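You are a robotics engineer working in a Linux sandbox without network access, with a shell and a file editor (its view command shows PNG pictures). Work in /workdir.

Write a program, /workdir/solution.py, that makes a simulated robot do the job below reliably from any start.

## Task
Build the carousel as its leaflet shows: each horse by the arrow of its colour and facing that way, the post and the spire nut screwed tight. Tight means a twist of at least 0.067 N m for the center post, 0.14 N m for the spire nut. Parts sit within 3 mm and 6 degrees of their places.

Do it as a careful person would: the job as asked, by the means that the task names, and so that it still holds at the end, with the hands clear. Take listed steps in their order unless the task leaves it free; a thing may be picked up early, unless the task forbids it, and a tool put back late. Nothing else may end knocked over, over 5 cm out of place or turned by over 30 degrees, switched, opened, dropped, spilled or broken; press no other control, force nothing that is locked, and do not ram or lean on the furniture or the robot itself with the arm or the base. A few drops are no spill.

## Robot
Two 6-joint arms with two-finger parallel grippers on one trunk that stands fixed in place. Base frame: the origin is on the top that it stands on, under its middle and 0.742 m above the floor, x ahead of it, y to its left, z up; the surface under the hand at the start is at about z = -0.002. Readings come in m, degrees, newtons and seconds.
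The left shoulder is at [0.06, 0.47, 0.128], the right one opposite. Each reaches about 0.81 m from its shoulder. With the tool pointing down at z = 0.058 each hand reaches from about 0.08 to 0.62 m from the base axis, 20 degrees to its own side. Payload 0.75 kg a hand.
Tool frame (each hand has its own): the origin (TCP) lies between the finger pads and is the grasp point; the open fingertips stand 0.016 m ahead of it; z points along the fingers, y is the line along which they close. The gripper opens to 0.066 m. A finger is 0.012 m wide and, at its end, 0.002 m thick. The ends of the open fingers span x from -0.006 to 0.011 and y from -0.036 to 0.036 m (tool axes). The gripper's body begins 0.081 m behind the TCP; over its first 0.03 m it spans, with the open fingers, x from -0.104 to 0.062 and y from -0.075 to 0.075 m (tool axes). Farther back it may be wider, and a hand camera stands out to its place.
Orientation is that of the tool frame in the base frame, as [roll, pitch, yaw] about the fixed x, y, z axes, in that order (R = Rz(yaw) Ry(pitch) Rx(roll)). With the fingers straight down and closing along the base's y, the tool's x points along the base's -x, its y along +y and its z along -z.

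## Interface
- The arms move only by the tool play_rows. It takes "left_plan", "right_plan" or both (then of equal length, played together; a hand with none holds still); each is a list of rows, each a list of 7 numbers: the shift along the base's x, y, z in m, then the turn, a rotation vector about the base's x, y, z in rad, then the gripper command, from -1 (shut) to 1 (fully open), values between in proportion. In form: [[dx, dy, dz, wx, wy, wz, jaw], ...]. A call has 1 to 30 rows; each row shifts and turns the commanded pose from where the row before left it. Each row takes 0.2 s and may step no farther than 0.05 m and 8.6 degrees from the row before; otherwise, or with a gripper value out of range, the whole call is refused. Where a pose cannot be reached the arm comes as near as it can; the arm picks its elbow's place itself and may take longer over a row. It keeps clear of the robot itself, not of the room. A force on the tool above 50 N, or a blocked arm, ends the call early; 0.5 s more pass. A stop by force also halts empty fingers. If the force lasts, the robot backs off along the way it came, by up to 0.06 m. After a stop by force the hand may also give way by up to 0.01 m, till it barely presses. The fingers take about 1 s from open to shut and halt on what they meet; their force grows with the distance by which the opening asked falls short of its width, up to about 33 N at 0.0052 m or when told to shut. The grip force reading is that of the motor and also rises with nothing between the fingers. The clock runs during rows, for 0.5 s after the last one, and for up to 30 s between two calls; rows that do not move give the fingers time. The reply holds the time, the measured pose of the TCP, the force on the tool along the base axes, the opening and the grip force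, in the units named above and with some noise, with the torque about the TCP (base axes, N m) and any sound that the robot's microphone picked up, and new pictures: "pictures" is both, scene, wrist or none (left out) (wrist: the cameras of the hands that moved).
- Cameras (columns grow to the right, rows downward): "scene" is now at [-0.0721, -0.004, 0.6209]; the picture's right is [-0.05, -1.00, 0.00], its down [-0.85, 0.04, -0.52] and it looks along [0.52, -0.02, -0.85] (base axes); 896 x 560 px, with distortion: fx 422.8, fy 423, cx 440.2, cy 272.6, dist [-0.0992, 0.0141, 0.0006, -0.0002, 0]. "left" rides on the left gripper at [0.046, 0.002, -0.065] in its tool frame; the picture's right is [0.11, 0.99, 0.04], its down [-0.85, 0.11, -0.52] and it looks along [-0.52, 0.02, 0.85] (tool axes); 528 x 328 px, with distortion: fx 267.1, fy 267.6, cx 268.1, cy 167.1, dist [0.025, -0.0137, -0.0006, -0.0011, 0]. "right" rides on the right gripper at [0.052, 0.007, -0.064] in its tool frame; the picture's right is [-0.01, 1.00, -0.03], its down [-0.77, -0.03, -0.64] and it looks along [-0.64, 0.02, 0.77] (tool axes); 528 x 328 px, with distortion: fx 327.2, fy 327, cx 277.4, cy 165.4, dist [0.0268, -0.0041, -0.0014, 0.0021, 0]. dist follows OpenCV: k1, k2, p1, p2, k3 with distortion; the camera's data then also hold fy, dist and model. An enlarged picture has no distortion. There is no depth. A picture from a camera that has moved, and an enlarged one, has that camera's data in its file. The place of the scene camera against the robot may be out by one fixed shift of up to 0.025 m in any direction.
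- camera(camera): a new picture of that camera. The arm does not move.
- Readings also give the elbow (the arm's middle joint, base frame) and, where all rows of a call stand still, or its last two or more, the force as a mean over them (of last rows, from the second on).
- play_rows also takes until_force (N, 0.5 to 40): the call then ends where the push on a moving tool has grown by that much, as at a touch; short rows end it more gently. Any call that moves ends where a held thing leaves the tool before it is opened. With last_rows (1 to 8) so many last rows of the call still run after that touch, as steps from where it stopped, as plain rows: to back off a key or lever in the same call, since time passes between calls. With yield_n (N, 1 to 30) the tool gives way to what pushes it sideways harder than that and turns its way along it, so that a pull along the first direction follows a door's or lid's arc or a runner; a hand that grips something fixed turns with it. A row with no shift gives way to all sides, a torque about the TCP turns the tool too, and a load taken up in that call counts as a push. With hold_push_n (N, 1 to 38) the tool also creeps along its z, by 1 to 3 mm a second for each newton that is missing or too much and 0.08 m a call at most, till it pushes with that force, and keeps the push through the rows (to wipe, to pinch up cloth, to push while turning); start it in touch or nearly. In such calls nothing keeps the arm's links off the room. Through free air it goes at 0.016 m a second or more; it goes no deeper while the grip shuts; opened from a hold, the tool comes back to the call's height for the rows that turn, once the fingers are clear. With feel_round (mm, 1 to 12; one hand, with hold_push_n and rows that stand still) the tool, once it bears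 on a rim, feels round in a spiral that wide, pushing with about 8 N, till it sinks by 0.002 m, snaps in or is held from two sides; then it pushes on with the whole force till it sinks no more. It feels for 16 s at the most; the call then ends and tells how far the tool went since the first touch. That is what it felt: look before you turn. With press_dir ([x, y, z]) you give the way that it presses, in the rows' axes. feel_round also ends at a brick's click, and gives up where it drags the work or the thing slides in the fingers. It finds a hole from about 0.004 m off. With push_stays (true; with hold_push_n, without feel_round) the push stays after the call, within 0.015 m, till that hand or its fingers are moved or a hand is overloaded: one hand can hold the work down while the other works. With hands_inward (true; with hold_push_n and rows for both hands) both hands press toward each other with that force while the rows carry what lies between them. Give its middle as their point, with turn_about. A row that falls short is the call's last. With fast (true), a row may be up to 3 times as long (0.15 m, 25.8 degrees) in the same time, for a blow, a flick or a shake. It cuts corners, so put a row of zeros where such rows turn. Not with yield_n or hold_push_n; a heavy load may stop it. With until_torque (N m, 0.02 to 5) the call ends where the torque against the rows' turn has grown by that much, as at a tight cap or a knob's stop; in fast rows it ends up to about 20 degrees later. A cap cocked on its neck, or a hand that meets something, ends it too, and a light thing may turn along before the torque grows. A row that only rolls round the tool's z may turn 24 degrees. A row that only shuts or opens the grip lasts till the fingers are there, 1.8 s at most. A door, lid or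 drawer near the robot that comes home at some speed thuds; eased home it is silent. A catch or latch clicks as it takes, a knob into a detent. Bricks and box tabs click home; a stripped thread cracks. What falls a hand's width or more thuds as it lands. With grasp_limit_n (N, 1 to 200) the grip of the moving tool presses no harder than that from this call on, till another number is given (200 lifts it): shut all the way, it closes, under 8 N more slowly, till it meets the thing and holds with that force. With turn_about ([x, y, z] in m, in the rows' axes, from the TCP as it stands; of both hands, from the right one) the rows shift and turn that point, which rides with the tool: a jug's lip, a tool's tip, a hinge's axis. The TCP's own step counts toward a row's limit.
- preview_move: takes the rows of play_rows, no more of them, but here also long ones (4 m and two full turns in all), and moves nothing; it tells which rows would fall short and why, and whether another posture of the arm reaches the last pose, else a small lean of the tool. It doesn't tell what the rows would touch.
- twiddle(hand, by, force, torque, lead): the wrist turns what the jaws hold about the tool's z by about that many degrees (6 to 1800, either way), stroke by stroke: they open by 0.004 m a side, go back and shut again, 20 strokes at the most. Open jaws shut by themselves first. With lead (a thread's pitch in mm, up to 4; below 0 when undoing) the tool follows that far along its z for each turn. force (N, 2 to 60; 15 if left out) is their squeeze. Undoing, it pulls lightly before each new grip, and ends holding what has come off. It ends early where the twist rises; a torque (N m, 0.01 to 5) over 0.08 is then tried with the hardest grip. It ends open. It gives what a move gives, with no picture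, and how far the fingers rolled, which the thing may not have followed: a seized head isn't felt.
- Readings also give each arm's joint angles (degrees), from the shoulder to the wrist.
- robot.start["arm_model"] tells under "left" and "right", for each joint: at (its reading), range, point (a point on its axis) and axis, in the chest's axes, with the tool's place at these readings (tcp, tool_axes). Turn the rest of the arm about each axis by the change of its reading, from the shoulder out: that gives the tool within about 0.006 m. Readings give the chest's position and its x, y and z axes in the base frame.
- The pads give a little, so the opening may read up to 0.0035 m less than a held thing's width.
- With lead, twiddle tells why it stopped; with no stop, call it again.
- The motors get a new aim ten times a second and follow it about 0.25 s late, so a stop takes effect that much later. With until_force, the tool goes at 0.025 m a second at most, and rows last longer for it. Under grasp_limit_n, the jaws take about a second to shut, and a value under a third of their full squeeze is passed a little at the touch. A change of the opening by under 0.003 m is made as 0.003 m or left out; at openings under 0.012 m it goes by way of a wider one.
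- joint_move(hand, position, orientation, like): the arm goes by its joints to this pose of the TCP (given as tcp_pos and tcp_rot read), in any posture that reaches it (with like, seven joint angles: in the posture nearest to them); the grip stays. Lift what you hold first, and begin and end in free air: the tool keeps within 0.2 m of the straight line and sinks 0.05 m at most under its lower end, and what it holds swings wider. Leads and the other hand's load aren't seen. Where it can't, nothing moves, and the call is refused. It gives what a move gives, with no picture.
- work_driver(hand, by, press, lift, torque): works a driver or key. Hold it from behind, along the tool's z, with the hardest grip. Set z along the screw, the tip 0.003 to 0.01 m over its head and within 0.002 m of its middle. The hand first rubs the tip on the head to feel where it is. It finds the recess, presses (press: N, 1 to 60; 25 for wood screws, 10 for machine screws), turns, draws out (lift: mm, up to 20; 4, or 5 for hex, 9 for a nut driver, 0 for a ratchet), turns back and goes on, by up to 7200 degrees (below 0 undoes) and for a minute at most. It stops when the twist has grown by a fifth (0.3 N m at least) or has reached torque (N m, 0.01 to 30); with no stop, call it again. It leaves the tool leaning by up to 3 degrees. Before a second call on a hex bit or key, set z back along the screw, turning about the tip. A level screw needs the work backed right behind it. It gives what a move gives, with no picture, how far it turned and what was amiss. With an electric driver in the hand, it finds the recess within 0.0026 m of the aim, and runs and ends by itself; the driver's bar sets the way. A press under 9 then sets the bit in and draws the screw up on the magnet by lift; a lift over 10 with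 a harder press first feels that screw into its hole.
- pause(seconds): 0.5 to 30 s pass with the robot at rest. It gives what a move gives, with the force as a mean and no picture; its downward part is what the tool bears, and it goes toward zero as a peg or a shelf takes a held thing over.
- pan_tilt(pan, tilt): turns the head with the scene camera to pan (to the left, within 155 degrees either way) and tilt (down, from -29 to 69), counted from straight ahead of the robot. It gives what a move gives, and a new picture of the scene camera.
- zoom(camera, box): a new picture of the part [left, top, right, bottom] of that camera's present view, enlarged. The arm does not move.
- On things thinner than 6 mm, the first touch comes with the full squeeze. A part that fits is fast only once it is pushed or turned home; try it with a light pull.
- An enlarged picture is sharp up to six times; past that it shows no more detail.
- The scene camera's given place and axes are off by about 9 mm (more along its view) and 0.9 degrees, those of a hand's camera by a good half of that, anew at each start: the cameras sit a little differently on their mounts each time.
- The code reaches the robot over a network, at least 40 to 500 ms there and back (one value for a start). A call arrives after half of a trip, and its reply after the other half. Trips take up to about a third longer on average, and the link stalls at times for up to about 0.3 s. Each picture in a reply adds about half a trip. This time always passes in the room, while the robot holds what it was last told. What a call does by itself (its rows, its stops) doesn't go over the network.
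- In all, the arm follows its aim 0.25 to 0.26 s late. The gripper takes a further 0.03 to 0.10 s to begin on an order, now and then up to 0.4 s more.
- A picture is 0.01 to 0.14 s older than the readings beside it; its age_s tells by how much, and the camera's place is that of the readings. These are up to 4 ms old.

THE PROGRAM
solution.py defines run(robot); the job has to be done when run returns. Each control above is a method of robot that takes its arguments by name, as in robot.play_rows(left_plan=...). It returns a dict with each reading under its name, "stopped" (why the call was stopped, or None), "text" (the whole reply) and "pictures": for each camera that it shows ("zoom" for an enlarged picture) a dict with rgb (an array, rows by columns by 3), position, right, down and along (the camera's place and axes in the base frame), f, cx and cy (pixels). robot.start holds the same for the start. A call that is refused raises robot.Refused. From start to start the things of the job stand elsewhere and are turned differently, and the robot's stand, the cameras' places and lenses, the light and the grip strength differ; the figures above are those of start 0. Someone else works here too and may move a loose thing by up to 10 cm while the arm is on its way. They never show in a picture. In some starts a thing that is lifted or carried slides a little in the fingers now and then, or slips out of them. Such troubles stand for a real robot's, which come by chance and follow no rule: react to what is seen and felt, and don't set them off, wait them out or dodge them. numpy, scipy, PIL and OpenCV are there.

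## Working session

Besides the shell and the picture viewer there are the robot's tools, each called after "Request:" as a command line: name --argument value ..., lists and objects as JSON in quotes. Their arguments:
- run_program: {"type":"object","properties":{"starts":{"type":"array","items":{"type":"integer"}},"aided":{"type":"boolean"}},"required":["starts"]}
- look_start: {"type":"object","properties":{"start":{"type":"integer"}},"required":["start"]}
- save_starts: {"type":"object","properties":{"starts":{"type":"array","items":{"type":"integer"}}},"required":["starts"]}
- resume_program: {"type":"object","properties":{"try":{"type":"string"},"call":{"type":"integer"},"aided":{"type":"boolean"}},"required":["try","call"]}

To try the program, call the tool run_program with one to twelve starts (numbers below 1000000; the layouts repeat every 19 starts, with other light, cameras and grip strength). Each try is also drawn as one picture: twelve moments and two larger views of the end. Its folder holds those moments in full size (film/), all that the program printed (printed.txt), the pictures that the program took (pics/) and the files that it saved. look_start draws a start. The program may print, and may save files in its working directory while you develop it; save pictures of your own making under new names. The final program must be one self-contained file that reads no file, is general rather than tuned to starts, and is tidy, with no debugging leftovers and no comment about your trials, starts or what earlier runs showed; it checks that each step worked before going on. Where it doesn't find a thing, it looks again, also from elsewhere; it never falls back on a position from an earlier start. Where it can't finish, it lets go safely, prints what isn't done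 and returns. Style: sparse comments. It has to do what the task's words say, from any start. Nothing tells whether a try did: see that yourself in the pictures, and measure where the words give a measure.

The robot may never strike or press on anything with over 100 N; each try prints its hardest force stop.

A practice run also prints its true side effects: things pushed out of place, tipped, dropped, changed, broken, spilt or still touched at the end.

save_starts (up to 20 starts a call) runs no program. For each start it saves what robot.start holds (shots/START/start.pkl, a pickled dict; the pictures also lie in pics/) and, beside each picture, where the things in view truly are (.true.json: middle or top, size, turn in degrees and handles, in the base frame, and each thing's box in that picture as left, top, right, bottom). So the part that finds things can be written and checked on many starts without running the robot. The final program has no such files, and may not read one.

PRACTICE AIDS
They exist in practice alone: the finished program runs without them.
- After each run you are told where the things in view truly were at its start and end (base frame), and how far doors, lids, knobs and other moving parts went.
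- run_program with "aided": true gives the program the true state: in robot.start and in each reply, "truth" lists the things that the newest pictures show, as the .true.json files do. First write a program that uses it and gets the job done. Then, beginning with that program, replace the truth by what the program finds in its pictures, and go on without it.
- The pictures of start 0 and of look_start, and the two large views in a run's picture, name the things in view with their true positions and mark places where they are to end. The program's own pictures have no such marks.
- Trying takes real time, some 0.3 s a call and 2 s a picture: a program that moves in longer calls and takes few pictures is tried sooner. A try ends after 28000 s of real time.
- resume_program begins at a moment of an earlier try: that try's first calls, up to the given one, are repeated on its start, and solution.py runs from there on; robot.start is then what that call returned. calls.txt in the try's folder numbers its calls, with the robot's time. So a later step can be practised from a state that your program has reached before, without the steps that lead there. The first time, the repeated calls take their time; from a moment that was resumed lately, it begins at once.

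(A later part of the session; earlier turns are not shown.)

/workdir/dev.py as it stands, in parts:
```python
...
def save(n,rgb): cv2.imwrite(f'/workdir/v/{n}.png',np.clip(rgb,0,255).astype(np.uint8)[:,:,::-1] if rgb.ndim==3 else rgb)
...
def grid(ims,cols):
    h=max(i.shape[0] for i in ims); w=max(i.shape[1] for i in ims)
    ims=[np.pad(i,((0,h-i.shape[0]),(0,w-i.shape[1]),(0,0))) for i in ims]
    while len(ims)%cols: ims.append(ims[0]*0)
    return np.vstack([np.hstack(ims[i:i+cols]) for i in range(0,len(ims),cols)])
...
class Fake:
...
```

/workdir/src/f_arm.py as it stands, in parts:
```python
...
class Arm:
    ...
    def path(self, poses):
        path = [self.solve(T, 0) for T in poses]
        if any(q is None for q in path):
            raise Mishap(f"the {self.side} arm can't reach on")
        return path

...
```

```bash
cd /workdir && cat src/g_room.py src/h_kit.py src/i_bench.py src/j_calib.py
```

```text
# ---------------------------------------------------------------- keeping clear

def box(low, high):
    return pose(p=np.add(low, high) / 2), np.subtract(high, low) / 2, False


def can(radius, low, high):
    return pose(p=(0, 0, (low + high) / 2)), np.array([radius, radius, (high - low) / 2]), True


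def rod(a, b, radius):
    return pose(rot(swing(Z, b - a)), (a + b) / 2), np.array([radius, radius, norm(b - a) / 2]), True


def stood(hull, T, mm):
    """The solids of a hull that is given in millimetres, at a pose."""
    return [(T @ pose(A[:3, :3], A[:3, 3] * mm), half * mm, is_round) for A, half, is_round in hull]


def balls_of(solids):
    """Balls (x, y, z, radius) that about cover the outside of some solids."""
    balls = []
    for T, half, is_round in solids:
        r = half.min()
        xs, ys, zs = (np.linspace(r - h, h - r, int(np.ceil((h - r) / max(.6 * r, 4 * MM) - .2)) + 1) for h in half)
        if is_round:
            turns = np.linspace(0, 2 * np.pi, min(3 * len(xs) - 2, 24), endpoint=False)
            points = [xs[-1] * heading(a) + z * Z for a in turns for z in zs]
        else:
            points = list(itertools.product(xs, ys, zs))
        balls += [[*p, r] for p in apply(T, points)]
    return np.array(balls)


class Solids:
    """Boxes and cylinders on a table."""

    def __init__(self, solids, floor=-1.):
        self.axes = np.stack([T[:3, :3].T for T, _, _ in solids], -1)
        self.origin = np.stack([T[:3, 3] @ T[:3, :3] for T, _, _ in solids], -1)[:, None]
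        self.half = np.stack([half for _, half, _ in solids], -1)[:, None]
        self.round = np.array([is_round for _, _, is_round in solids])
        self.floor = floor

    def distances(self, P, which=slice(None)):
        x, y, z = np.abs(P @ self.axes[..., which] - self.origin[..., which])
        is_round = self.round[which]
        d = np.array([np.where(is_round, np.sqrt(x * x + y * y), x), np.where(is_round, 0, y), z]) - self.half[..., which]
        return np.sqrt(np.sum(np.maximum(d, 0) ** 2, 0)) + np.minimum(d.max(0), 0)

    def gap(self, P, radii, enough=.06):
        middle = P.mean(0)
        near = self.distances(middle[None])[0] < (norm(P - middle) + radii).max() + enough
        d = self.distances(P, near).min(1, initial=1.)
        return min((np.minimum(d, P[:, 2] - self.floor) - radii).min(), enough)

    def block(self, P, eye):
        """Which points have a solid on their line of sight, short of the camera's own housing."""
        start = P @ self.axes - self.origin
        along = unit(eye - P) @ self.axes + 1e-9
        sides = np.array([(-self.half - start) / along, (self.half - start) / along])
        enter, leave = sides.min(0), sides.max(0)
        a, b = np.sum(along[:2] ** 2, 0), np.sum(along[:2] * start[:2], 0)
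        spread = b * b - a * (np.sum(start[:2] ** 2, 0) - self.half[0] ** 2)
        chord = np.where(self.round, np.sign(spread) * np.sqrt(np.abs(spread)) / a, np.inf)
        enter = np.maximum(np.maximum(enter.max(0), -b / a - chord), MM)
        leave = np.minimum(np.minimum(leave.min(0), -b / a + chord), norm(eye - P)[:, None] - .025)
        return np.any(enter < leave, 1)


def finger_balls():
    balls = []
    for z in (15, 11, 7, 2, -4, -11, -19, -28, -39, -52, -68):
        wide, r = np.interp(z, [-55, 16], [30, 6]), np.interp(z, [-55, 16], [13.5, 1])
        balls += [(x, r, z, r) for x in np.linspace(r - wide, wide - r, 4)]
    return np.array(balls) * MM


FINGER = finger_balls()
HAND = [box((-22, -77, -110), (22, 77, -79)), box((-130, -26, -176), (-58, 26, -104)),
        box((-60, -30, -170), (30, 30, -108)), box((20, -9, -94), (68, 15, -68))]
HAND_BALLS = balls_of(stood(HAND, np.eye(4), MM)) + [0, 0, 0, 3 * MM]
MAST = [can(.065, 0, .05), rod(np.array([.01, 0, 0]), np.array([-.055, 0, .35]), .03)]
HEAD = [rod(np.array([-.055, 0, .35]), np.array([-.1, 0, .6]), .03), box((-.17, -.07, .55), (-.03, .07, .68))]


def pedestal(arm):
    return stood([can(75, -130, 20), box((-200, -105, -130), (105, 105, -118)), box((-200, -60, -130), (0, 60, -60))],
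                 pose(p=arm.kin.shoulder), MM)


class Space:
    """The room that one arm has, with its fingers at some opening and perhaps a load (balls in the tool frame)."""

    def __init__(self, arm, solids, opening, load=None):
        self.arm, self.solids = arm, solids
        finger = FINGER + [0, opening / 2, 0, 0]
        self.balls = np.vstack([HAND_BALLS, finger, finger * [1, -1, 1, 1]] + ([] if load is None else [load]))

    def gap(self, q):
        shoulder = self.arm.kin.shoulder
        elbow, wrist, T = self.arm.kin.chain(q)
        P, radii = apply(T, self.balls[:, :3]), self.balls[:, 3]
        links = np.array(between(shoulder, elbow, 6)[1:] + between(elbow, wrist, 7))
        gap = min(self.solids.gap(P, radii), self.solids.gap(links, .048))
        if norm(P - shoulder).min() < .3:
            gap = min(gap, Solids(pedestal(self.arm) + [rod(shoulder, elbow, .045)]).gap(P, radii))
        return min(gap, .1 * max(80 * DEG - q[4], 165 * DEG - abs(q[5])))  # the hand's bracket by the forearm

    def passes(self, a, b, margin):
        """Whether the straight way in joint space is free. Its ends may be nearer to things than the margin."""
        length = np.abs(b - a) @ [.5, .5, .4, .25, .25, .12] + 1e-6
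        first, last = self.gap(a), self.gap(b)
        s = 0.
        while s < length:
            gap = self.gap(a + (b - a) * s / length)
            if gap < min(margin, first - 2 * MM + .04 * s, last - 2 * MM + .04 * (length - s)):
                return False
            s += max(gap, 8 * MM)
        return True

    def route(self, a, b, margin):
        """Corners of a free way from a to b, or None."""
        if self.passes(a, b, margin):
            return [b]
        random = np.random.default_rng(0)
        spread = np.array([.25, .3, .3, .2, .3, .3])
        low, high = self.arm.kin.limits.T + [[12 * DEG], [-12 * DEG]]
        low[[2, 4]] = 35 * DEG, 25 * DEG
        nodes, free = [a, b], {(0, 1): False}
        for wide in (.4, .8, 1.5):
            for t in np.tile([0, 0, .25, .5, .75, 1, 1], 4):
                q = np.clip(a + (b - a) * t + wide * (spread * random.normal(size=6) - [0, .4, 0, 0, 0, 0]), low, high)
                if self.gap(q) > margin:
                    nodes.append(q)
            lengths = norm((np.array(nodes)[:, None] - nodes) * [1, 1, .8, .4, .4, .3]) + .15
            while True:
                for (i, j), ok in free.items():
                    lengths[i, j] = lengths[j, i] = lengths[i, j] * ok
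                before = dijkstra(lengths, indices=1, return_predecessors=True)[1]
                if before[0] < 0:
                    break
                way = [0]
                while way[-1] != 1:
                    way.append(before[way[-1]])
                for leg in map(tuple, map(sorted, zip(way, way[1:]))):
                    if leg not in free:
                        free[leg] = self.passes(nodes[leg[0]], nodes[leg[1]], margin)
                    if not free[leg]:
                        break
                else:
                    return [nodes[i] for i in way[1:]]
        return None


# ---------------------------------------------------------------- the kit

COLOURS = ["black", "pink", "green", "white", "blue", "yellow"]
SLOT_RADIUS = 52
ARROW = [(60, -16), (66, -16), (66, 4), (70, 4), (63, 18), (56, 4), (60, 4)]
SLOT = [(49.65, -5.3), (54.2, -5.3), (54.2, 5.3), (49.65, 5.3)]
MARKS = [placed(Outline(c, 2.5), pose(rz(i * 60 * DEG))) for i in range(6) for c in (ARROW, SLOT)]
PLATFORM = Shape(Lathe([(75.35, -11), (75.35, 0), (0, 0)]), *MARKS)
STUD = Shape(Lathe([(0, 0), (3.8, 0), (3.8, 10.6), (3.1, 12), (0, 12)], 1., (1, 3), rough=.25))
POST = Shape(Lathe([(0, 0), (8.1, 0), (8.1, 30), (8.1, 102), (6.3, 104), (3, 104), (3, 161), (2.8, 161.1), (2.8, 171),
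                    (2, 172.3), (0, 172.3)], 1.5, (1, 5, 9)))
DRUM = Shape(Lathe([(0, 0), (8.8, 0), (19.4, 0), (19.4, 103), (8.8, 103), (0, 103)],
                   lines=[(19.5, z) for z in (5.2, 11.2, 91.8, 97.8)], rough=.2))
DISC = Shape(Lathe([(0, 0), (77.4, 0), (77.4, 16.1), (11.2, 16.1), (11.2, 33.8), (3.6, 33.8), (0, 33.8)], 1.5, rough=.2))
CANOPY = Shape(Lathe([(0, 0), (72.3, 0), (12, 31.9), (12, 44), (3.6, 44), (0, 44)], 1.5, rough=.2))
COLLAR = Shape(Lathe([(0, 0), (4.5, 0), (13.7, 0), (14.2, 1.2), (14.2, 11.1), (13.7, 12.3), (4.5, 12.3), (0, 12.3)],
                     1.2, (1, 2, 5, 6), rough=.2))
NUT = Shape(Lathe([(0, 0), (3.4, 0), (11.8, 0), (11.8, 12), (6.6, 15), (9.7, 21), (9.3, 24), (3.8, 29), (1, 37.3),
                   (0, 37.3)], 1., (1, 2, 3)))
HORSE = Shape(
    Block((-4.9, -1.9, -10), (4.9, 1.9, 1), 1.), Block((-7.9, -4.9, 0), (7.9, 4.9, 3), 1.),
    Lathe([(0, 3), (2, 3), (2, 39), (2, 52), (2, 86.8), (0, 86.8)], 1.5, ()),
    limb((-6, 45.4), (4.6, 45.2), (6.8, 6.8), rings=(1, 2), rough=.4),
    limb((-6, 45.5), (-17.7, 46.3), (6.1, 5.2, 3.8, 1.5)), limb((4.6, 45.3), (15.3, 45.5), (6.1, 5.9, 4.8, 1.8)),
    limb((10.5, 48.5), (16.5, 63), (4.3, 2.6)), limb((18.3, 62.3), (24.8, 55.5), (2.6, 1.8)),
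    limb((6, 50.7), (15, 65.7), (.5, 1.7, 1.7, .8)), limb((-16, 48.7), (-21, 48.8), (1.3, 1.4)),
    limb((-21.3, 49), (-23.2, 35.5), (1.3, 1.8, .7)),
    *[limb(a, b, radii, y) for y in (-3.8, 3.8) for a, b, radii in (
        ((10, 42.5), (18.5, 39), (2.6, 2)), ((18, 39), (16.4, 28.8), (1.6, 1.1)),
        ((-11.5, 43.5), (-13, 34.5), (2.8, 2)), ((-13, 34.5), (-19 - y / 2, 25), (1.6, 1.1)))])


class Kind:
    """A kind of part. It is gripped across its width, with the fingertips that high and that far past its axis."""

    def __init__(self, shape, hull, width=0, tips=0, past=0, weight=.1, is_round=True):
        self.shape, self.hull, self.is_round = shape, hull, is_round
        self.width, self.tips, self.past, self.weight = width, tips, past, weight

    def grasp(self, azimuth, lean, roll):
        height = self.tips * Shape.mm + (self.past * np.cos(lean) + 6 * np.sin(lean)) * MM
        return leaning(height * Z, azimuth, lean, roll) @ pose(p=(self.past - 16) * MM * Z)


KINDS = {
    "base": Kind(PLATFORM, [can(81, -59, -11), can(76, -11, 0), can(4, 0, 12),
                            rod(70 * heading(-30 * DEG) - 30 * Z, 98 * heading(-30 * DEG) - 30 * Z, 16)], is_round=False),
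    "post": Kind(POST, [can(8.2, 0, 104), can(3.2, 104, 173)], 16.2, 89, 9, 1.5),
    "horse": Kind(HORSE, [box((-25, -7, 24), (21, 7, 53)), box((10, -4, 53), (27, 4, 67)), can(2.2, 3, 87),
                          box((-8, -5, -10), (8, 5, 3))], 4, 69, 10, is_round=False),
    "drum": Kind(DRUM, [can(19.6, 0, 103)], 38.8, 88, 9),
    "disc": Kind(DISC, [can(77.5, 0, 16), can(11.3, 16, 34)], 22.4, 19, 9),
    "canopy": Kind(CANOPY, [can(72.5 - 15 * i, 8 * i - 4 * (i > 0), 8 * i + 4) for i in range(4)] + [can(12, 28, 44)],
                   24, 33, 6),
    "collar": Kind(COLLAR, [can(14.3, 0, 12.3)], 28.4, 2, 5),
    "nut": Kind(NUT, [can(11.8, 0, 12), can(9.7, 12, 27), can(3, 27, 37.3)], 23.6, 2, 5)}


class Thing:
    """Something on the table. Its pose follows the hand or the other thing that carries it."""

    def __init__(self, name, T, kind=None):
        self.name, self.kind = name, kind or KINDS[name.split()[-1]]
        self.carrier = None
        self.T = T

    @property
    def T(self):
        return self.carrier.T @ self.local if self.carrier else self.local

    @T.setter
    def T(self, T):
        self.local = inv(self.carrier.T) @ T if self.carrier else T

    def pass_to(self, carrier):
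        T = self.T
        self.carrier = carrier
        self.T = T

    def solids(self, T=None):
        return stood(self.kind.hull, self.T if T is None else T, Shape.mm)

    def points(self, T=None):
        """Points that span it."""
        return np.vstack([apply(A, np.vstack([np.diag(half), -np.diag(half)])) for A, half, _ in self.solids(T)])


# ---------------------------------------------------------------- the robot among the things

def aimed(eye, at, roll=0):
    """The pose of a camera that looks at a point."""
    along = unit(at - eye)
    right = unit(np.cross(along, Z))
    return pose(np.column_stack([right, np.cross(along, right), along]) @ rz(roll), eye)


def leaning(p, azimuth, lean, roll=0):
    """A tool pose with the wrist leaning toward an azimuth. Without roll, the camera is on that side too."""
    return pose(rz(azimuth) @ ry(np.pi + lean) @ rz(np.pi + roll), p)


class Bench:
    def __init__(self, robot):
        self.robot = robot
        self.arms = [Arm(robot, side) for side in ("left", "right")]
        for arm, other in zip(self.arms, self.arms[::-1]):
            arm.camera, arm.other = Camera(robot, arm.side, arm), other
        self.scene = Camera(robot, "scene")
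        self.things = {}
        self.table = -.004

    def limbs(self, arm, q=None):
        elbow, wrist, T = arm.kin.chain(arm.q if q is None else q)
        y = arm.gap / 2 / MM
        fingers = [box((-x, min(s * y, s * (y + t)), low), (x, max(s * y, s * (y + t)), high)) for s in (-1, 1)
                   for x, t, low, high in ((9, 5, 6, 17), (13, 9, -6, 6), (20, 16, -28, -6), (30, 27, -81, -28))]
        return stood(HAND + fingers, T, MM) + [rod(arm.kin.shoulder, elbow, .05), rod(elbow, wrist, .045),
                                               rod(wrist - .04 * T[:3, 2], wrist + .04 * T[:3, 2], .04),
                                               rod(elbow - .05 * Z, elbow + .05 * Z, .05)]

    def clutter(self, without=()):
        standing = [t for t in self.things.values() if t not in without and t.carrier not in self.arms]
        return MAST + [s for t in standing for s in t.solids()]

    def space(self, arm, without=(), alone=False, besides=()):
        solids = self.clutter(without) + HEAD + pedestal(arm.other) + list(besides)
        if not alone:
            solids += self.limbs(arm.other) + (arm.other.load.solids() if arm.other.load else [])
        load = balls_of(arm.load.solids(inv(arm.T) @ arm.load.T)) if arm.load else None
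        return Space(arm, Solids(solids, self.table), arm.gap, load)

    def travel(self, arm, q, margin=.025):
        """Go to some joint angles round everything, if need be after getting the other arm out of the way."""
        for part in (1, 1, .4):
            space = self.space(arm)
            if space.gap(q) >= min(margin * part, self.space(arm, alone=True).gap(q)):
                corners = space.route(arm.q, q, margin * part)
                if corners:
                    return arm.sweep(corners)
            if norm(q - self.rest(arm)) > .1:
                self.park(arm.other)
        raise Mishap(f"the {arm.side} arm has no free way")

    def rest(self, arm):
        return arm.kin.ik(leaning(arm.kin.shoulder * [1, 1.05, 1] + [.23, 0, .2], np.pi, 20 * DEG))

    def park(self, arm):
        if norm(arm.q - self.rest(arm)) > .1:
            self.travel(arm, self.rest(arm))

    def screen(self, without=(), moved=()):
        """A test for points that the arms or the things hide in a view."""
        solids = Solids(self.clutter(without) + [s for arm in self.arms for s in self.limbs(arm) + pedestal(arm)]
                        + [s for arm in self.arms if arm.load and arm.load not in without for s in arm.load.solids()])
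        return lambda P, view: solids.block(P, view.eye)

    def vantage(self, arm, points, rises, distances, cost=None, without=(), besides=()):
        """Joint angles from which the hand's camera sees the points, clear of everything and of some more solids."""
        points = np.reshape(points, (-1, 3))
        at, unmount, options = points.mean(0), inv(arm.mount), []
        for azimuth, (i, rise), (k, far), roll in itertools.product(
                np.arange(0, 360, 15) * DEG, enumerate(rises), enumerate(distances), np.arange(90, 271, 45) * DEG):
            way = heading(azimuth) * np.cos(rise * DEG) + Z * np.sin(rise * DEG)
            q = arm.solve(aimed(at + far * way, at, roll) @ unmount, 8 * DEG)
            if q is not None and abs(q[3]) < 100 * DEG:
                options.append((.3 * (i + k) + .2 * norm(q[[3, 5]]) + (cost(way) if cost else 0), q, at + far * way))
        space = self.space(arm, besides=besides)
        screens = Solids(self.clutter(without) + self.limbs(arm.other) + list(besides))
        best = None
        for price, q, eye in sorted(options, key=lambda o: o[0]):
            if best and price > best[0]:
                break
            price += 4 * screens.block(points, eye).mean()
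            if (not best or price < best[0]) and space.gap(q) > .025:
                best = price, q


# ---------------------------------------------------------------- calibration on the platform's marks

def slopes(f, x):
    r = f(x)
    return r, np.array([(f(x + 1e-6 * e) - r) / 1e-6 for e in np.eye(len(x))]).T


class Calibration:
    """Finds the arms' errors, the base's place and the kit's size from hand pictures of the platform."""
    SPREAD = np.r_[.03, .03, .006, .1, .04, np.tile(np.r_[[.006] * 3, [.01] * 3, [2 * DEG] * 3, [4 * DEG] * 3,
                                                          [.1 * DEG] * 2, [.4 * DEG] * 4], 2)]

    def __init__(self, bench):
        self.bench, self.base = bench, bench.things["base"]
        self.guess = self.base.T
        self.x = np.zeros(41)
        self.x[4] = Shape.mm / MM - 1
        self.info = np.diag(self.SPREAD ** -2.)
        self.sightings = []

    def columns(self, arm):
        return np.r_[0:5, np.arange(18) + 5 + 18 * self.bench.arms.index(arm)]

    def place(self, x):
        return nudged(self.guess, np.r_[x[:3], 0, 0, x[3]])

    def misfit(self, arm, read, seen):
        """How far a sighting lies from the base's place, and how that changes with the unknowns."""
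        weight = arm.kin.weight(read)

        def miss(x):
            camera = arm.kin.fk(read + x[11:17] + x[17:] * weight) @ nudged(arm.bracket, x[5:11])
            return offset(self.place(x), camera @ pose(seen[:3, :3], seen[:3, 3] * (1 + x[4])))

        J = np.zeros((6, 41))
        r, J[:, self.columns(arm)] = slopes(miss, self.x[self.columns(arm)])
        return r, J

    def sighting(self, camera, T):
        seen = inv(camera) @ T
        return pose(seen[:3, :3], seen[:3, 3] * MM / Shape.mm)

    def weights(self, camera, spread):
        lever = np.eye(6)
        lever[:3, 3:] = np.cross(np.eye(3), self.base.T[:3, 3] - camera[:3, 3]).T
        return np.linalg.inv(spread + lever @ np.linalg.inv(stiffness(.25 * MM, .06 * DEG)) @ lever.T)

    def solve(self):
        H = np.diag(self.SPREAD ** -2.)
        g = H @ self.x
        self.strains = []
        for arm, read, seen, W in self.sightings:
            r, J = self.misfit(arm, read, seen)
            self.strains.append(r @ W @ r)
            W = W / np.sqrt(1 + r @ W @ r / 30)
            H, g = H + J.T @ W @ J, g + J.T @ W @ r
        self.x, self.info = self.x - np.linalg.solve(H, g), H
        for arm in self.bench.arms:
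            arm.errors = self.x[self.columns(arm)[5:]].reshape(3, 6)
        self.base.T, Shape.mm = self.place(self.x), MM * (1 + self.x[4])

    def viewpoints(self, arm, count=60):
        random, space, middle = np.random.default_rng(1), self.bench.space(arm, alone=True), self.base.T[:3, 3]
        found = []
        for _ in range(6000):
            azimuth, roll, rise, far = random.uniform([-np.pi, -np.pi, .6, .2], [np.pi, np.pi, 1.5, .42])
            camera = aimed(middle + far * (heading(azimuth) * np.cos(rise) + Z * np.sin(rise)), middle, roll)
            q = arm.solve(camera @ inv(arm.mount), 10 * DEG)
            if q is not None and abs(q[3]) < 70 * DEG and space.gap(q) > .055:
                J = self.misfit(arm, q, self.sighting(camera, self.base.T))[1]
                found.append((q, J.T @ self.weights(camera, np.linalg.inv(stiffness(.2 * MM, .15 * DEG))) @ J))
                if len(found) == count:
                    break
        return found

    def watch(self, arm):
        """Take one picture of the platform and learn from it. Returns whether it showed the platform."""
        camera, T = arm.camera.T, self.base.T
        J = self.misfit(arm, arm.read, self.sighting(camera, T))[1]
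        spread = np.sqrt(np.diag(J @ np.linalg.solve(self.info, J.T)))
        shift, turn = spread[:3].max() + MM, spread[3:].max() + .01
        view = arm.camera.shot(T[:3, 3], .08 + 2.5 * shift)
        ray = unit(T[:3, 3] - view.eye)
        variants = [nudged(T, np.r_[min(a * shift, .02) * ray, b * turn * ray]) for a in (-1, 0, 1) for b in (-1, 0, 1)]
        fit = seek(PLATFORM, T, view, stiffness(3 * shift, 3 * turn), 2.5 * shift, min(2 * MM, shift / 2), variants,
                   self.bench.screen([self.base]))
        trace("cal", arm.side, fit, shift * 1000, offset(T, fit.T) * 1000)
        if fit.share < .5 or fit.support < 120:
            return False
        self.sightings.append((arm, arm.read, self.sighting(camera, fit.T), self.weights(camera, fit.spread)))
        for _ in range(2):
            self.solve()
        return True

    def run(self, arm, count=9):
        choices, good = self.viewpoints(arm), 0
        for _ in range(min(2 * count, len(choices))):
            gains = [np.linalg.slogdet(self.info + H)[1] - .5 * norm(q - arm.q) for q, H in choices]
            self.bench.travel(arm, choices.pop(int(np.argmax(gains)))[0], .05)
            good += self.watch(arm)
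            if good == count:
                return
        raise Mishap(f"the {arm.side} hand's camera doesn't find the platform")
```

```bash
cd /workdir && cat src/x_dev.py e_lib.py e.py dev.py mk.sh sub.py fv.py wire.py
```

```text
import pickle,time,os,sys
np.set_printoptions(precision=2,suppress=True,linewidth=200)
LOG=[]; _N=[0]
def draw(fit,k=1.5,crop=True,size=420):
    out=[]
    for s,sh in zip(fit.sights,fit.shifts):
        px=s.view.project(apply(fit.T,s.P)+sh); o=np.zeros(2); kk=k; sz=tuple((s.view.size*k).astype(int))
        if crop:
            c,w=((px.min(0)+px.max(0))/2,np.ptp(px,axis=0).max()*1.25+20) if len(px)>3 else (s.view.size/2,s.view.size[0])
            kk=size/w; o=c-w/2; sz=(size,size)
        im=cv2.warpAffine(s.view.rgb,np.array([[kk,0,-o[0]*kk],[0,kk,-o[1]*kk]]),sz,flags=cv2.INTER_CUBIC)
        w=getattr(s,'weight',np.zeros(len(px)))
        for p,a in zip((px-o)*kk,w): cv2.circle(im,tuple(np.round(p*16).astype(int)),12,(0,255,0) if a>.5 else (255,0,255),-1,cv2.LINE_AA,4)
        cv2.putText(im,'%.2f n%d'%(w.mean() if len(w) else 0,len(w)),(3,14),0,.5,(255,255,0))
        out.append(im)
    return out
def trace(*a):
    o=[]
    for x in a:
        if isinstance(x,Fit):
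            _N[0]+=1; o.append('[#%d %s n%d st%.0f]'%(_N[0],' '.join('%.2f'%s for s in x.shares),x.support,x.strain))
            if x.sights and not globals().get('OFFLINE'):
                os.makedirs('fits',exist_ok=True); im=np.hstack(draw(x)); cv2.putText(im,'#%d'%_N[0],(3,410),0,.6,(255,255,0)); cv2.imwrite('fits/%03d.jpg'%_N[0],im[:,:,::-1])
        elif isinstance(x,float): o.append('%.2f'%x)
        else: o.append(str(x))
    print('c%d'%CALLS[0],*o,flush=True)
CALLS=[0]; WIRE=[]
class Counted:
    def __init__(s,r): s.r=r; s.start=r.start; s.Refused=r.Refused; s.truth={}; s.keep(r.start)
    def keep(s,rep):
        t=rep.get('truth') or []
        for x in (t['things'] if isinstance(t,dict) else t): s.truth[x['name']]=x
    def __getattr__(s,n):
        if n.startswith('__') or n=='r': raise AttributeError(n)
        def f(**k):
            CALLS[0]+=1; rep=getattr(s.r,n)(**k); s.keep(rep); WIRE.append((n,k,{a:b for a,b in rep.items() if a not in('pictures','truth')})); return rep
        return f
def keep(tag,view,**more):
    v=object.__new__(View); v.__dict__.update({k:x for k,x in view.__dict__.items() if k not in('camera','tensors','maps')})
    LOG.append(dict(tag=tag,view=v.__dict__,mm=Shape.mm,**more))
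def dump(): pickle.dump(LOG,open('log.pkl','wb')); pickle.dump(WIRE,open('wire.pkl','wb'))
def mmdeg(d): return d/np.r_[[MM]*3,[DEG]*3]
def truth_boxes(b):
    th=b.robot.truth; t=th['carousel base']; Shape.mm=MM*t['size'][0]/.16; b.table=t['foot_top_z'][0]; yaw=t['yaw']*DEG
    c=np.array(t['centre'])-.008*heading(yaw+np.pi/2); c[2]=t['foot_top_z'][1]-.012
    b.things['base']=Thing('base',pose(rz(yaw+120*DEG),c))
    for n,t in th.items():
        k=n.split()[-1]; R=rz(t['yaw']*DEG); p=np.r_[t['centre'][:2],t['foot_top_z'][0]]
        if k=='horse': n=n.replace(' carousel',''); b.things[n]=Thing(n,pose(R,p)@pose(p=np.array([-1.5,0,10])*Shape.mm))
        elif k in('holder','leaflet','nut'):
            h=np.array(t['size'])/2/Shape.mm; b.things[n]=Thing(n,pose(R,t['centre']),Kind(None,[box(-h,h)]))
        elif k!='base': b.things[k]=Thing(k,pose(R,p))

import json,glob,io
def fill_truth(robot):
    c=np.array(robot.truth['carousel base']['centre'][:2]) if 'carousel base' in robot.truth else None
    for n in range(19):
        th={}
        for f in glob.glob(f'/workdir/shots/{n+19}/pics/*.true.json')+glob.glob(f'/workdir/shots/{n}/pics/*.true.json'):
            for t in json.load(open(f))['things']: th[t['name']]=t
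        if all(norm(np.subtract(th[k]['centre'],t['centre'])[:2])<.003 for k,t in robot.truth.items() if k in th and 'horse' not in k):
            for k in th: robot.truth.setdefault(k,th[k])
            return n
class _P(pickle.Pickler):
    def persistent_id(s,o):
        if isinstance(o,Counted): return 'robot'
        if isinstance(o,Kind):
            for k,v in KINDS.items():
                if v is o: return 'KINDS[%r]'%k
        if isinstance(o,(type,Shape)) or callable(o):
            for k,v in globals().items():
                if v is o and (isinstance(o,Shape) or getattr(o,'__module__','')==trace.__module__): return k
def checkpoint(b,name):
    f=open(name+'.state','wb'); _P(f).dump((b,Shape.mm,CALLS[0],b.robot.truth)); f.close(); print('CHECKPOINT',name,CALLS[0],flush=True)
def restore(robot,path):
    u=pickle.Unpickler(open(glob.glob('/workdir/runs/'+path+'.state')[0],'rb')); u.persistent_load=lambda k: robot if k=='robot' else eval(k)
    b,Shape.mm,CALLS[0],robot.truth=u.load(); return b
def calibrated(robot):
    robot=Counted(robot); fill_truth(robot); b=Bench(robot); truth_boxes(b)
    for a in b.arms: b.park(a)
    keep('scene',b.scene.shot()); truth_boxes(b); B0=b.things['base'].T
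    c=Calibration(b)
    for a in b.arms: c.run(a); b.park(a)
    D=c.base.T@inv(B0); D=pose(p=c.base.T[:3,3]-B0[:3,3])
    for t in b.things.values():
        if t is not c.base: t.T=D@t.T
    B=c.base; b.table=B.T[2,3]-59*Shape.mm
    v=b.scene.shot(B.T[:3,3],.12); f=seek(PLATFORM,B.T,v,stiffness(.03,.03),.05,2*MM); trace('scene',f,mmdeg(offset(B.T,f.T)))
    b.scene.fix=inv(b.scene.lens.told)@B.T@inv(f.T)@v.T
    keep('scene2',b.scene.shot(),T=B.T)
    checkpoint(b,'cal')
    return b
def prior_for(t,shift,tilt,yaw,lift=None):
    return stiffness([shift,shift,lift or shift],[tilt,tilt,1e-4 if t.kind.is_round else yaw],t.T[:3,:3])
def score(b,a,sp,poses):
    qs=[a.solve(T) for T in poses]
    if any(q is None for q in qs): return -1
    return min(min(sp.gap(q) for q in qs),.012)-.001*norm(qs[0][[3,5]])
def choose(b,a,t,goal,lift,drop,leans=(0,15,30,45)):
    sp=b.space(a,without=[t],alone=True); sp=Space(a,sp.solids,(t.kind.width+10)*MM); best=[]
    for lean in leans:
        for roll in (0,np.pi)[:1+(lean>0)]:
            Gs=[t.kind.grasp(az*DEG,lean*DEG,roll) for az in range(0,360,15)]
            s=[[score(b,a,sp,[T@G,shifted(T@G,Z*h),T@G@pose(p=-.04*Z)]) for G in Gs] for T,h in((t.T,lift),(goal,drop))]
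            i,j=(np.argmax(s[0]),np.argmax(s[1])) if t.kind.is_round else [np.argmax(np.min(s,0)+.1*np.sum(s,0))]*2
            best.append((min(s[0][i],s[1][j])-lean*2e-4,lean,roll,Gs[i],goal@pose(rz((j-i)*15*DEG))))
    best=max(best,key=lambda x:x[0]); trace('choose',t.name,best[0]*1000,best[1],best[2]); return best[3:]
def shots(b,cams,pts,m=.012):
    V=[c.shot(pts,m) for c in cams]
    for v in V: v.slack=.7*MM if v.camera.arm else 3*MM
    return V
def take(b,a,t,G,lift):
    a.grip((t.kind.width+12)*MM); b.travel(a,a.solve(t.T@G@pose(p=-(.1 if t.name=='post' else .045)*Z)),.02)
    V=shots(b,[a.camera,b.scene],t.points(),.02); V[0].slack=.1*MM; P=prior_for(t,.005,.01,.05,.001); h=b.screen([t])
    f=seek(t.kind.shape,t.T,V[0],P,.01,MM,hidden=h); f=Fit(t.kind.shape,t.T,V,P,3*MM,h,f.T); trace('locate',f,mmdeg(offset(t.T,f.T)),f.shifts[1]*1000); t.T=f.T
    for v in V: keep('locate '+t.name,v,T=t.T)
    T=t.T@G; a.glide(T@pose(p=-.022*Z)); a.settle(T@pose(p=-.022*Z),[0,0,0],1.5*MM,2*MM); a.glide(T,3*MM); a.settle(T,[0,0,0],.8*MM,1*MM)
    a.grip(0); trace('gap',a.gap*1000); t.pass_to(a); a.load=t; t.local[1,3]=0
    a.glide(shifted(a.T,Z*lift),2*MM,free=False); a.glide(shifted(a.T,Z*.03))
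def gauge(b,t,cams,pts,reach=3*MM,tag='gauge',seat=PLATFORM):
    B=b.things['base']; V=shots(b,cams,pts)
    f=Fit(seat,B.T,V,prior_for(B,.001,1e-4,.01,1e-5),reach,b.screen([B])); B.T=f.T
    for v,d in zip(V,f.shifts): v.T=shifted(v.T,-d); v.slack=.15*MM
    g=Fit(t.kind.shape,t.T,V,prior_for(t,.003,.03,.05),reach,b.screen([t])); trace(tag,f,g,mmdeg(offset(t.T,g.T))); t.T=g.T
    for v in V: keep(tag,v,T=t.T,B=B.T)
    return g
def slot(b,i): return b.things['base'].T@pose(rz(i*60*DEG))@pose(rz(np.pi/2),X*51.93*Shape.mm)
def observe(b,a,pts,tool,rises=(20,30,40),far=(.2,.24,.28)):
    o=a.other; sc=unit((b.scene.T[:3,3]-np.mean(pts,0))*[1,1,0])
    q=b.vantage(o,pts,rises,far,lambda w:1.5*abs(w@sc),besides=b.limbs(a,a.solve(tool))+b.limbs(a,a.solve(shifted(tool,Z*.02)))); b.travel(o,q)
def extra(a): return [l for l in a.reply['text'].split('\n') if not l.startswith(('left','right','chest','head','time'))]
def renew(b):
    for a in b.arms:
        old=dict(a.__dict__); st=b.robot.start; b.robot.start=pickle.load(open('/workdir/shots/0/start.pkl','rb')); a.__init__(b.robot,a.side); b.robot.start=st
        a.__dict__.update({k:v for k,v in old.items() if k not in('doubt','drags','drag_doubts')}); a.doubt=1e6
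    r=b.robot.pause(seconds=.5)
    for a in b.arms: a.note(r); a.find_aim()
    return b
def run(robot):
    try: go(restore(Counted(robot),'022_start0/down'))
    finally: dump()
def go(b):
    a=b.arms[0]; t=b.things['post']; B=b.things['base']; S=B.T; B0=B.T
    cams=[b.scene,a.other.camera]; P=7*MM*Z
    def st(tag): trace(tag,(apply(a.T,P)-B.T[:3,3])*1000,'roll %.1f'%(a.q[5]/DEG),'lag %.2f'%((a.aim-a.read)[5]/DEG),'bear %.1f'%a.bearing(P),a.torques[3:],*extra(a))
    pts=np.vstack([apply(t.T,[[0,0,.04]]),apply(S,[[.06,0,0],[-.06,0,0],[0,.06,0],[0,-.06,0]])])
    def G(az,z=0): return pose(p=t.T[:3,3]+z*Z)@t.kind.grasp(az,0,0)
    def arc(by,pace,keep):
        az=yaw_of(a.T); z=keep*(a.T-G(az))[2,3]; return [G(x,z) for x in between(az,az-by*DEG,int(abs(by)/pace))]
    def look():
        g=gauge(b,t,cams,pts); trace('height',t.local[2,3]*1000,mmdeg(offset(B0,B.T))); assert g.share>.5
    a.grip(.026); a.settle(G(yaw_of(a.T)),P,MM,2*MM); st('settled'); a.grip(0)
    for i in range(5):
        s=a.press(P,5,arc(120,6,1),until_torque=.13); st('turn')
        if s: break
        a.press(P,1)
        a.grip(.026); a.follow(a.path(arc(-120,8,1))); st('back'); a.settle(G(yaw_of(a.T)),P,MM,2*MM); a.grip(0); st('grip')
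    t.local[2,3]=0; look(); checkpoint(b,'down')
    for f in (5,12,20):
        a.press(P,f); st('press')
        for i in range(3):
            a.send([a.aim+np.r_[0,0,0,0,0,k*DEG] for k in (1,2,2,2)]); st('twist')
        look()
import glob,pickle,json,sys,os,time
for _f in sorted(glob.glob('/workdir/src/[a-x]_*.py')): exec(compile(open(_f).read(),_f,'exec'))
np.set_printoptions(precision=2,suppress=True,linewidth=200)
def load(png):
    d=json.load(open(png[:-4]+'.json')); d['rgb']=cv2.imread(png)[:,:,::-1]; return View(d)
def save(n,rgb): cv2.imwrite(f'/workdir/v/{n}.png',np.clip(rgb,0,255).astype(np.uint8)[:,:,::-1] if rgb.ndim==3 else rgb)
def rundir(n=None,s="*"):
    return sorted(glob.glob('/workdir/runs/*'))[-1] if n is None else glob.glob(f'/workdir/runs/{int(n):03d}_start{s}')[0]
def ortho(v,o,ex,ey,xr,yr,k=5,grid=10):
    xs=np.arange(xr[0]*k,xr[1]*k)/k; ys=np.arange(yr[1]*k,yr[0]*k,-1)/k
    P=np.array(o)+MM*(xs[None,:,None]*ex+ys[:,None,None]*ey)
    im=v.sample(v.project(P)).astype(np.uint8).copy(); o=im.copy()
    for i,x in enumerate(xs):
        if x%grid==0: cv2.line(o,(i,0),(i,9999),(0,255,255)); cv2.putText(im,'%d'%x,(i+2,10),0,.35,(255,255,0))
    for i,y in enumerate(ys):
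        if y%grid==0: cv2.line(o,(0,i),(9999,i),(0,255,255)); cv2.putText(im,'%d'%y,(0,i-2),0,.35,(255,255,0))
    return (im*.75+o*.25).astype(np.uint8)
def grid(ims,cols):
    h=max(i.shape[0] for i in ims); w=max(i.shape[1] for i in ims)
    ims=[np.pad(i,((0,h-i.shape[0]),(0,w-i.shape[1]),(0,0))) for i in ims]
    while len(ims)%cols: ims.append(ims[0]*0)
    return np.vstack([np.hstack(ims[i:i+cols]) for i in range(0,len(ims),cols)])
OFFLINE=True
def log(n=None,s="*"):
    L=pickle.load(open(rundir(n,s)+'/log.pkl','rb'))
    for e in L:
        v=object.__new__(View); v.__dict__.update(e['view']); e['view']=v
    return L
class Fake:
    Refused=Exception
    def __init__(s,n):
        s.start=pickle.load(open(f'/workdir/shots/{n}/start.pkl','rb')); s.truth={}
        for f in glob.glob(f'/workdir/shots/{n%19+19}/pics/*.true.json')+glob.glob(f'/workdir/shots/{n}/pics/*.true.json'):
            for t in json.load(open(f))['things']: s.truth[t['name']]=t
def view_of(r): return View(list(r['pictures'].values())[0])
def plot(series,w=560,h=330,title=''):
    im=np.full((h,w,3),255,np.uint8); A=np.vstack([np.c_[x,y] for x,y in series]); lo,hi=A.min(0),A.max(0)+1e-9
    for k,(x,y) in enumerate(series):
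        p=((np.c_[x,y]-lo)/(hi-lo)*[w-20,-(h-40)]+[10,h-15]).astype(np.int32); c=[(0,0,255),(255,0,0),(0,150,0),(200,0,200),(0,150,150),(150,150,0)][k%6]
        cv2.polylines(im,[p],False,c,1,cv2.LINE_AA)
        for a in p: cv2.circle(im,tuple(map(int,a)),2,c,-1)
    cv2.putText(im,'%s x %.2f..%.2f y %.2f..%.2f'%(title,lo[0],hi[0],lo[1],hi[1]),(5,15),0,.45,(0,0,0))
    return im
def side(e,xr,yr,k,g=10,ex=None,o=None):
    v=e['view']; T=e.get('T',e.get('tool')); o=T[:3,3] if o is None else o; s=e['mm']/MM; z=T[:3,2]*np.sign(T[2,2])
    ex=unit(np.cross(z,v.eye-o)) if ex is None else ex
    return ortho(v,o,ex*s,z*s,xr,yr,k,g)
def hs(*ims):
    h=max(i.shape[0] for i in ims); return np.hstack([np.pad(i,((0,h-i.shape[0]),(0,4),(0,0))) for i in ims])
def vs(*ims):
    w=max(i.shape[1] for i in ims); return np.vstack([np.pad(i,((0,4),(0,w-i.shape[1]),(0,0))) for i in ims])
cat src/[a-w]_*.py src/x_dev.py ${@:-e_lib.py e.py} > solution.py && python3 -c "import ast;ast.parse(open(\"solution.py\").read())"
def sub(f,a,b):
    f=f if '.' in f else __import__('glob').glob('/workdir/src/'+f+'_*')[0]
    s=open(f).read(); assert s.count(a)==1,(f,s.count(a),a); open(f,'w').write(s.replace(a,b))
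def cut(f,a,z,b):
    f=f if '.' in f else __import__('glob').glob('/workdir/src/'+f+'_*')[0]
    s=open(f).read(); i=s.index(a); j=s.index(z,i+1) if z else len(s); open(f,'w').write(s[:i]+b+s[j:])
import sys,glob,cv2,numpy as np
# fv.py RUN START ids... -> v/a.png
d=glob.glob('runs/%03d_start%s'%(int(sys.argv[1]),sys.argv[2]))[0]; ims=[]
for n in sys.argv[3:]:
    im=cv2.imread(d+'/fits/%03d.jpg'%int(n)); ims+=np.split(im,im.shape[1]//420,1)
c=min(len(ims),4 if len(ims)<=12 else 6)
while len(ims)%c: ims.append(ims[0]*0)
im=np.vstack([np.hstack(ims[i:i+c]) for i in range(0,len(ims),c)])
if im.shape[1]>1700: im=cv2.resize(im,None,fx=1700/im.shape[1],fy=1700/im.shape[1],interpolation=cv2.INTER_AREA)
cv2.imwrite('v/a.png',im)
import sys,pickle,glob,numpy as np
np.set_printoptions(precision=1,suppress=True,linewidth=200)
W=pickle.load(open(glob.glob('runs/%03d_start%s'%(int(sys.argv[1]),sys.argv[2]))[0]+'/wire.pkl','rb')); s=sys.argv[3]
for i,(n,k,r) in list(enumerate(W))[int(sys.argv[4]):int(sys.argv[5])]:
    if s+'_tcp_pos' in r:
        p=k.get(s+'_plan'); d=np.sum(p,0)[:3]*1000 if p else ''
        print(i,n[:5],len(p or []),d,{a:b for a,b in k.items() if 'plan' not in a},r['time_s'],np.array(r[s+'_tcp_pos'])*1000,r[s+'_force'],r[s+'_torque'],r[s+'_finger_gap'],r['stopped'])
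```

View /workdir/start0/pics/000_scene.png

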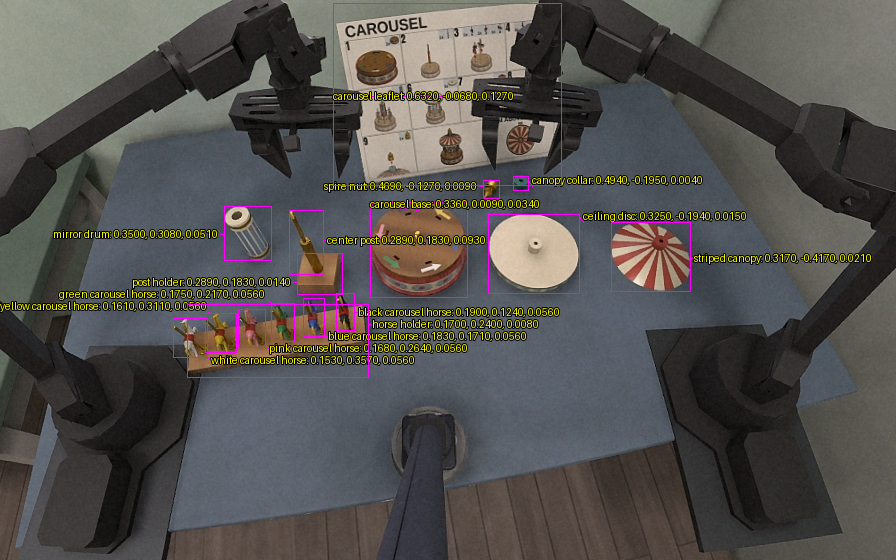

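```bash
cd /workdir && cat > t.py <<'E'
from dev import *
names={}
ims=[]
for n in range(19):
    f=Fake(n)
    for k in f.truth: names[k]=names.get(k,0)+1
    im=cv2.imread(f'shots/{n}/pics/000_scene.png') if os.path.exists(f'shots/{n}/pics/000_scene.png') else None
    im=f.start['pictures']['scene']['rgb'].copy()
    im=cv2.resize(im,(448,280),interpolation=cv2.INTER_AREA); cv2.putText(im,str(n),(5,270),0,.8,(255,255,0),2); ims.append(im)
print(names)
save('a',grid(ims,4))
E
python3 t.py
```

```text
{'carousel base': 19, 'white carousel horse': 19, 'blue carousel horse': 19, 'yellow carousel horse': 19, 'black carousel horse': 19, 'pink carousel horse': 19, 'green carousel horse': 19, 'mirror drum': 19, 'ceiling disc': 19, 'striped canopy': 19, 'canopy collar': 19, 'center post': 19, 'spire nut': 19, 'post holder': 17, 'horse holder': 18, 'carousel leaflet': 16}
```

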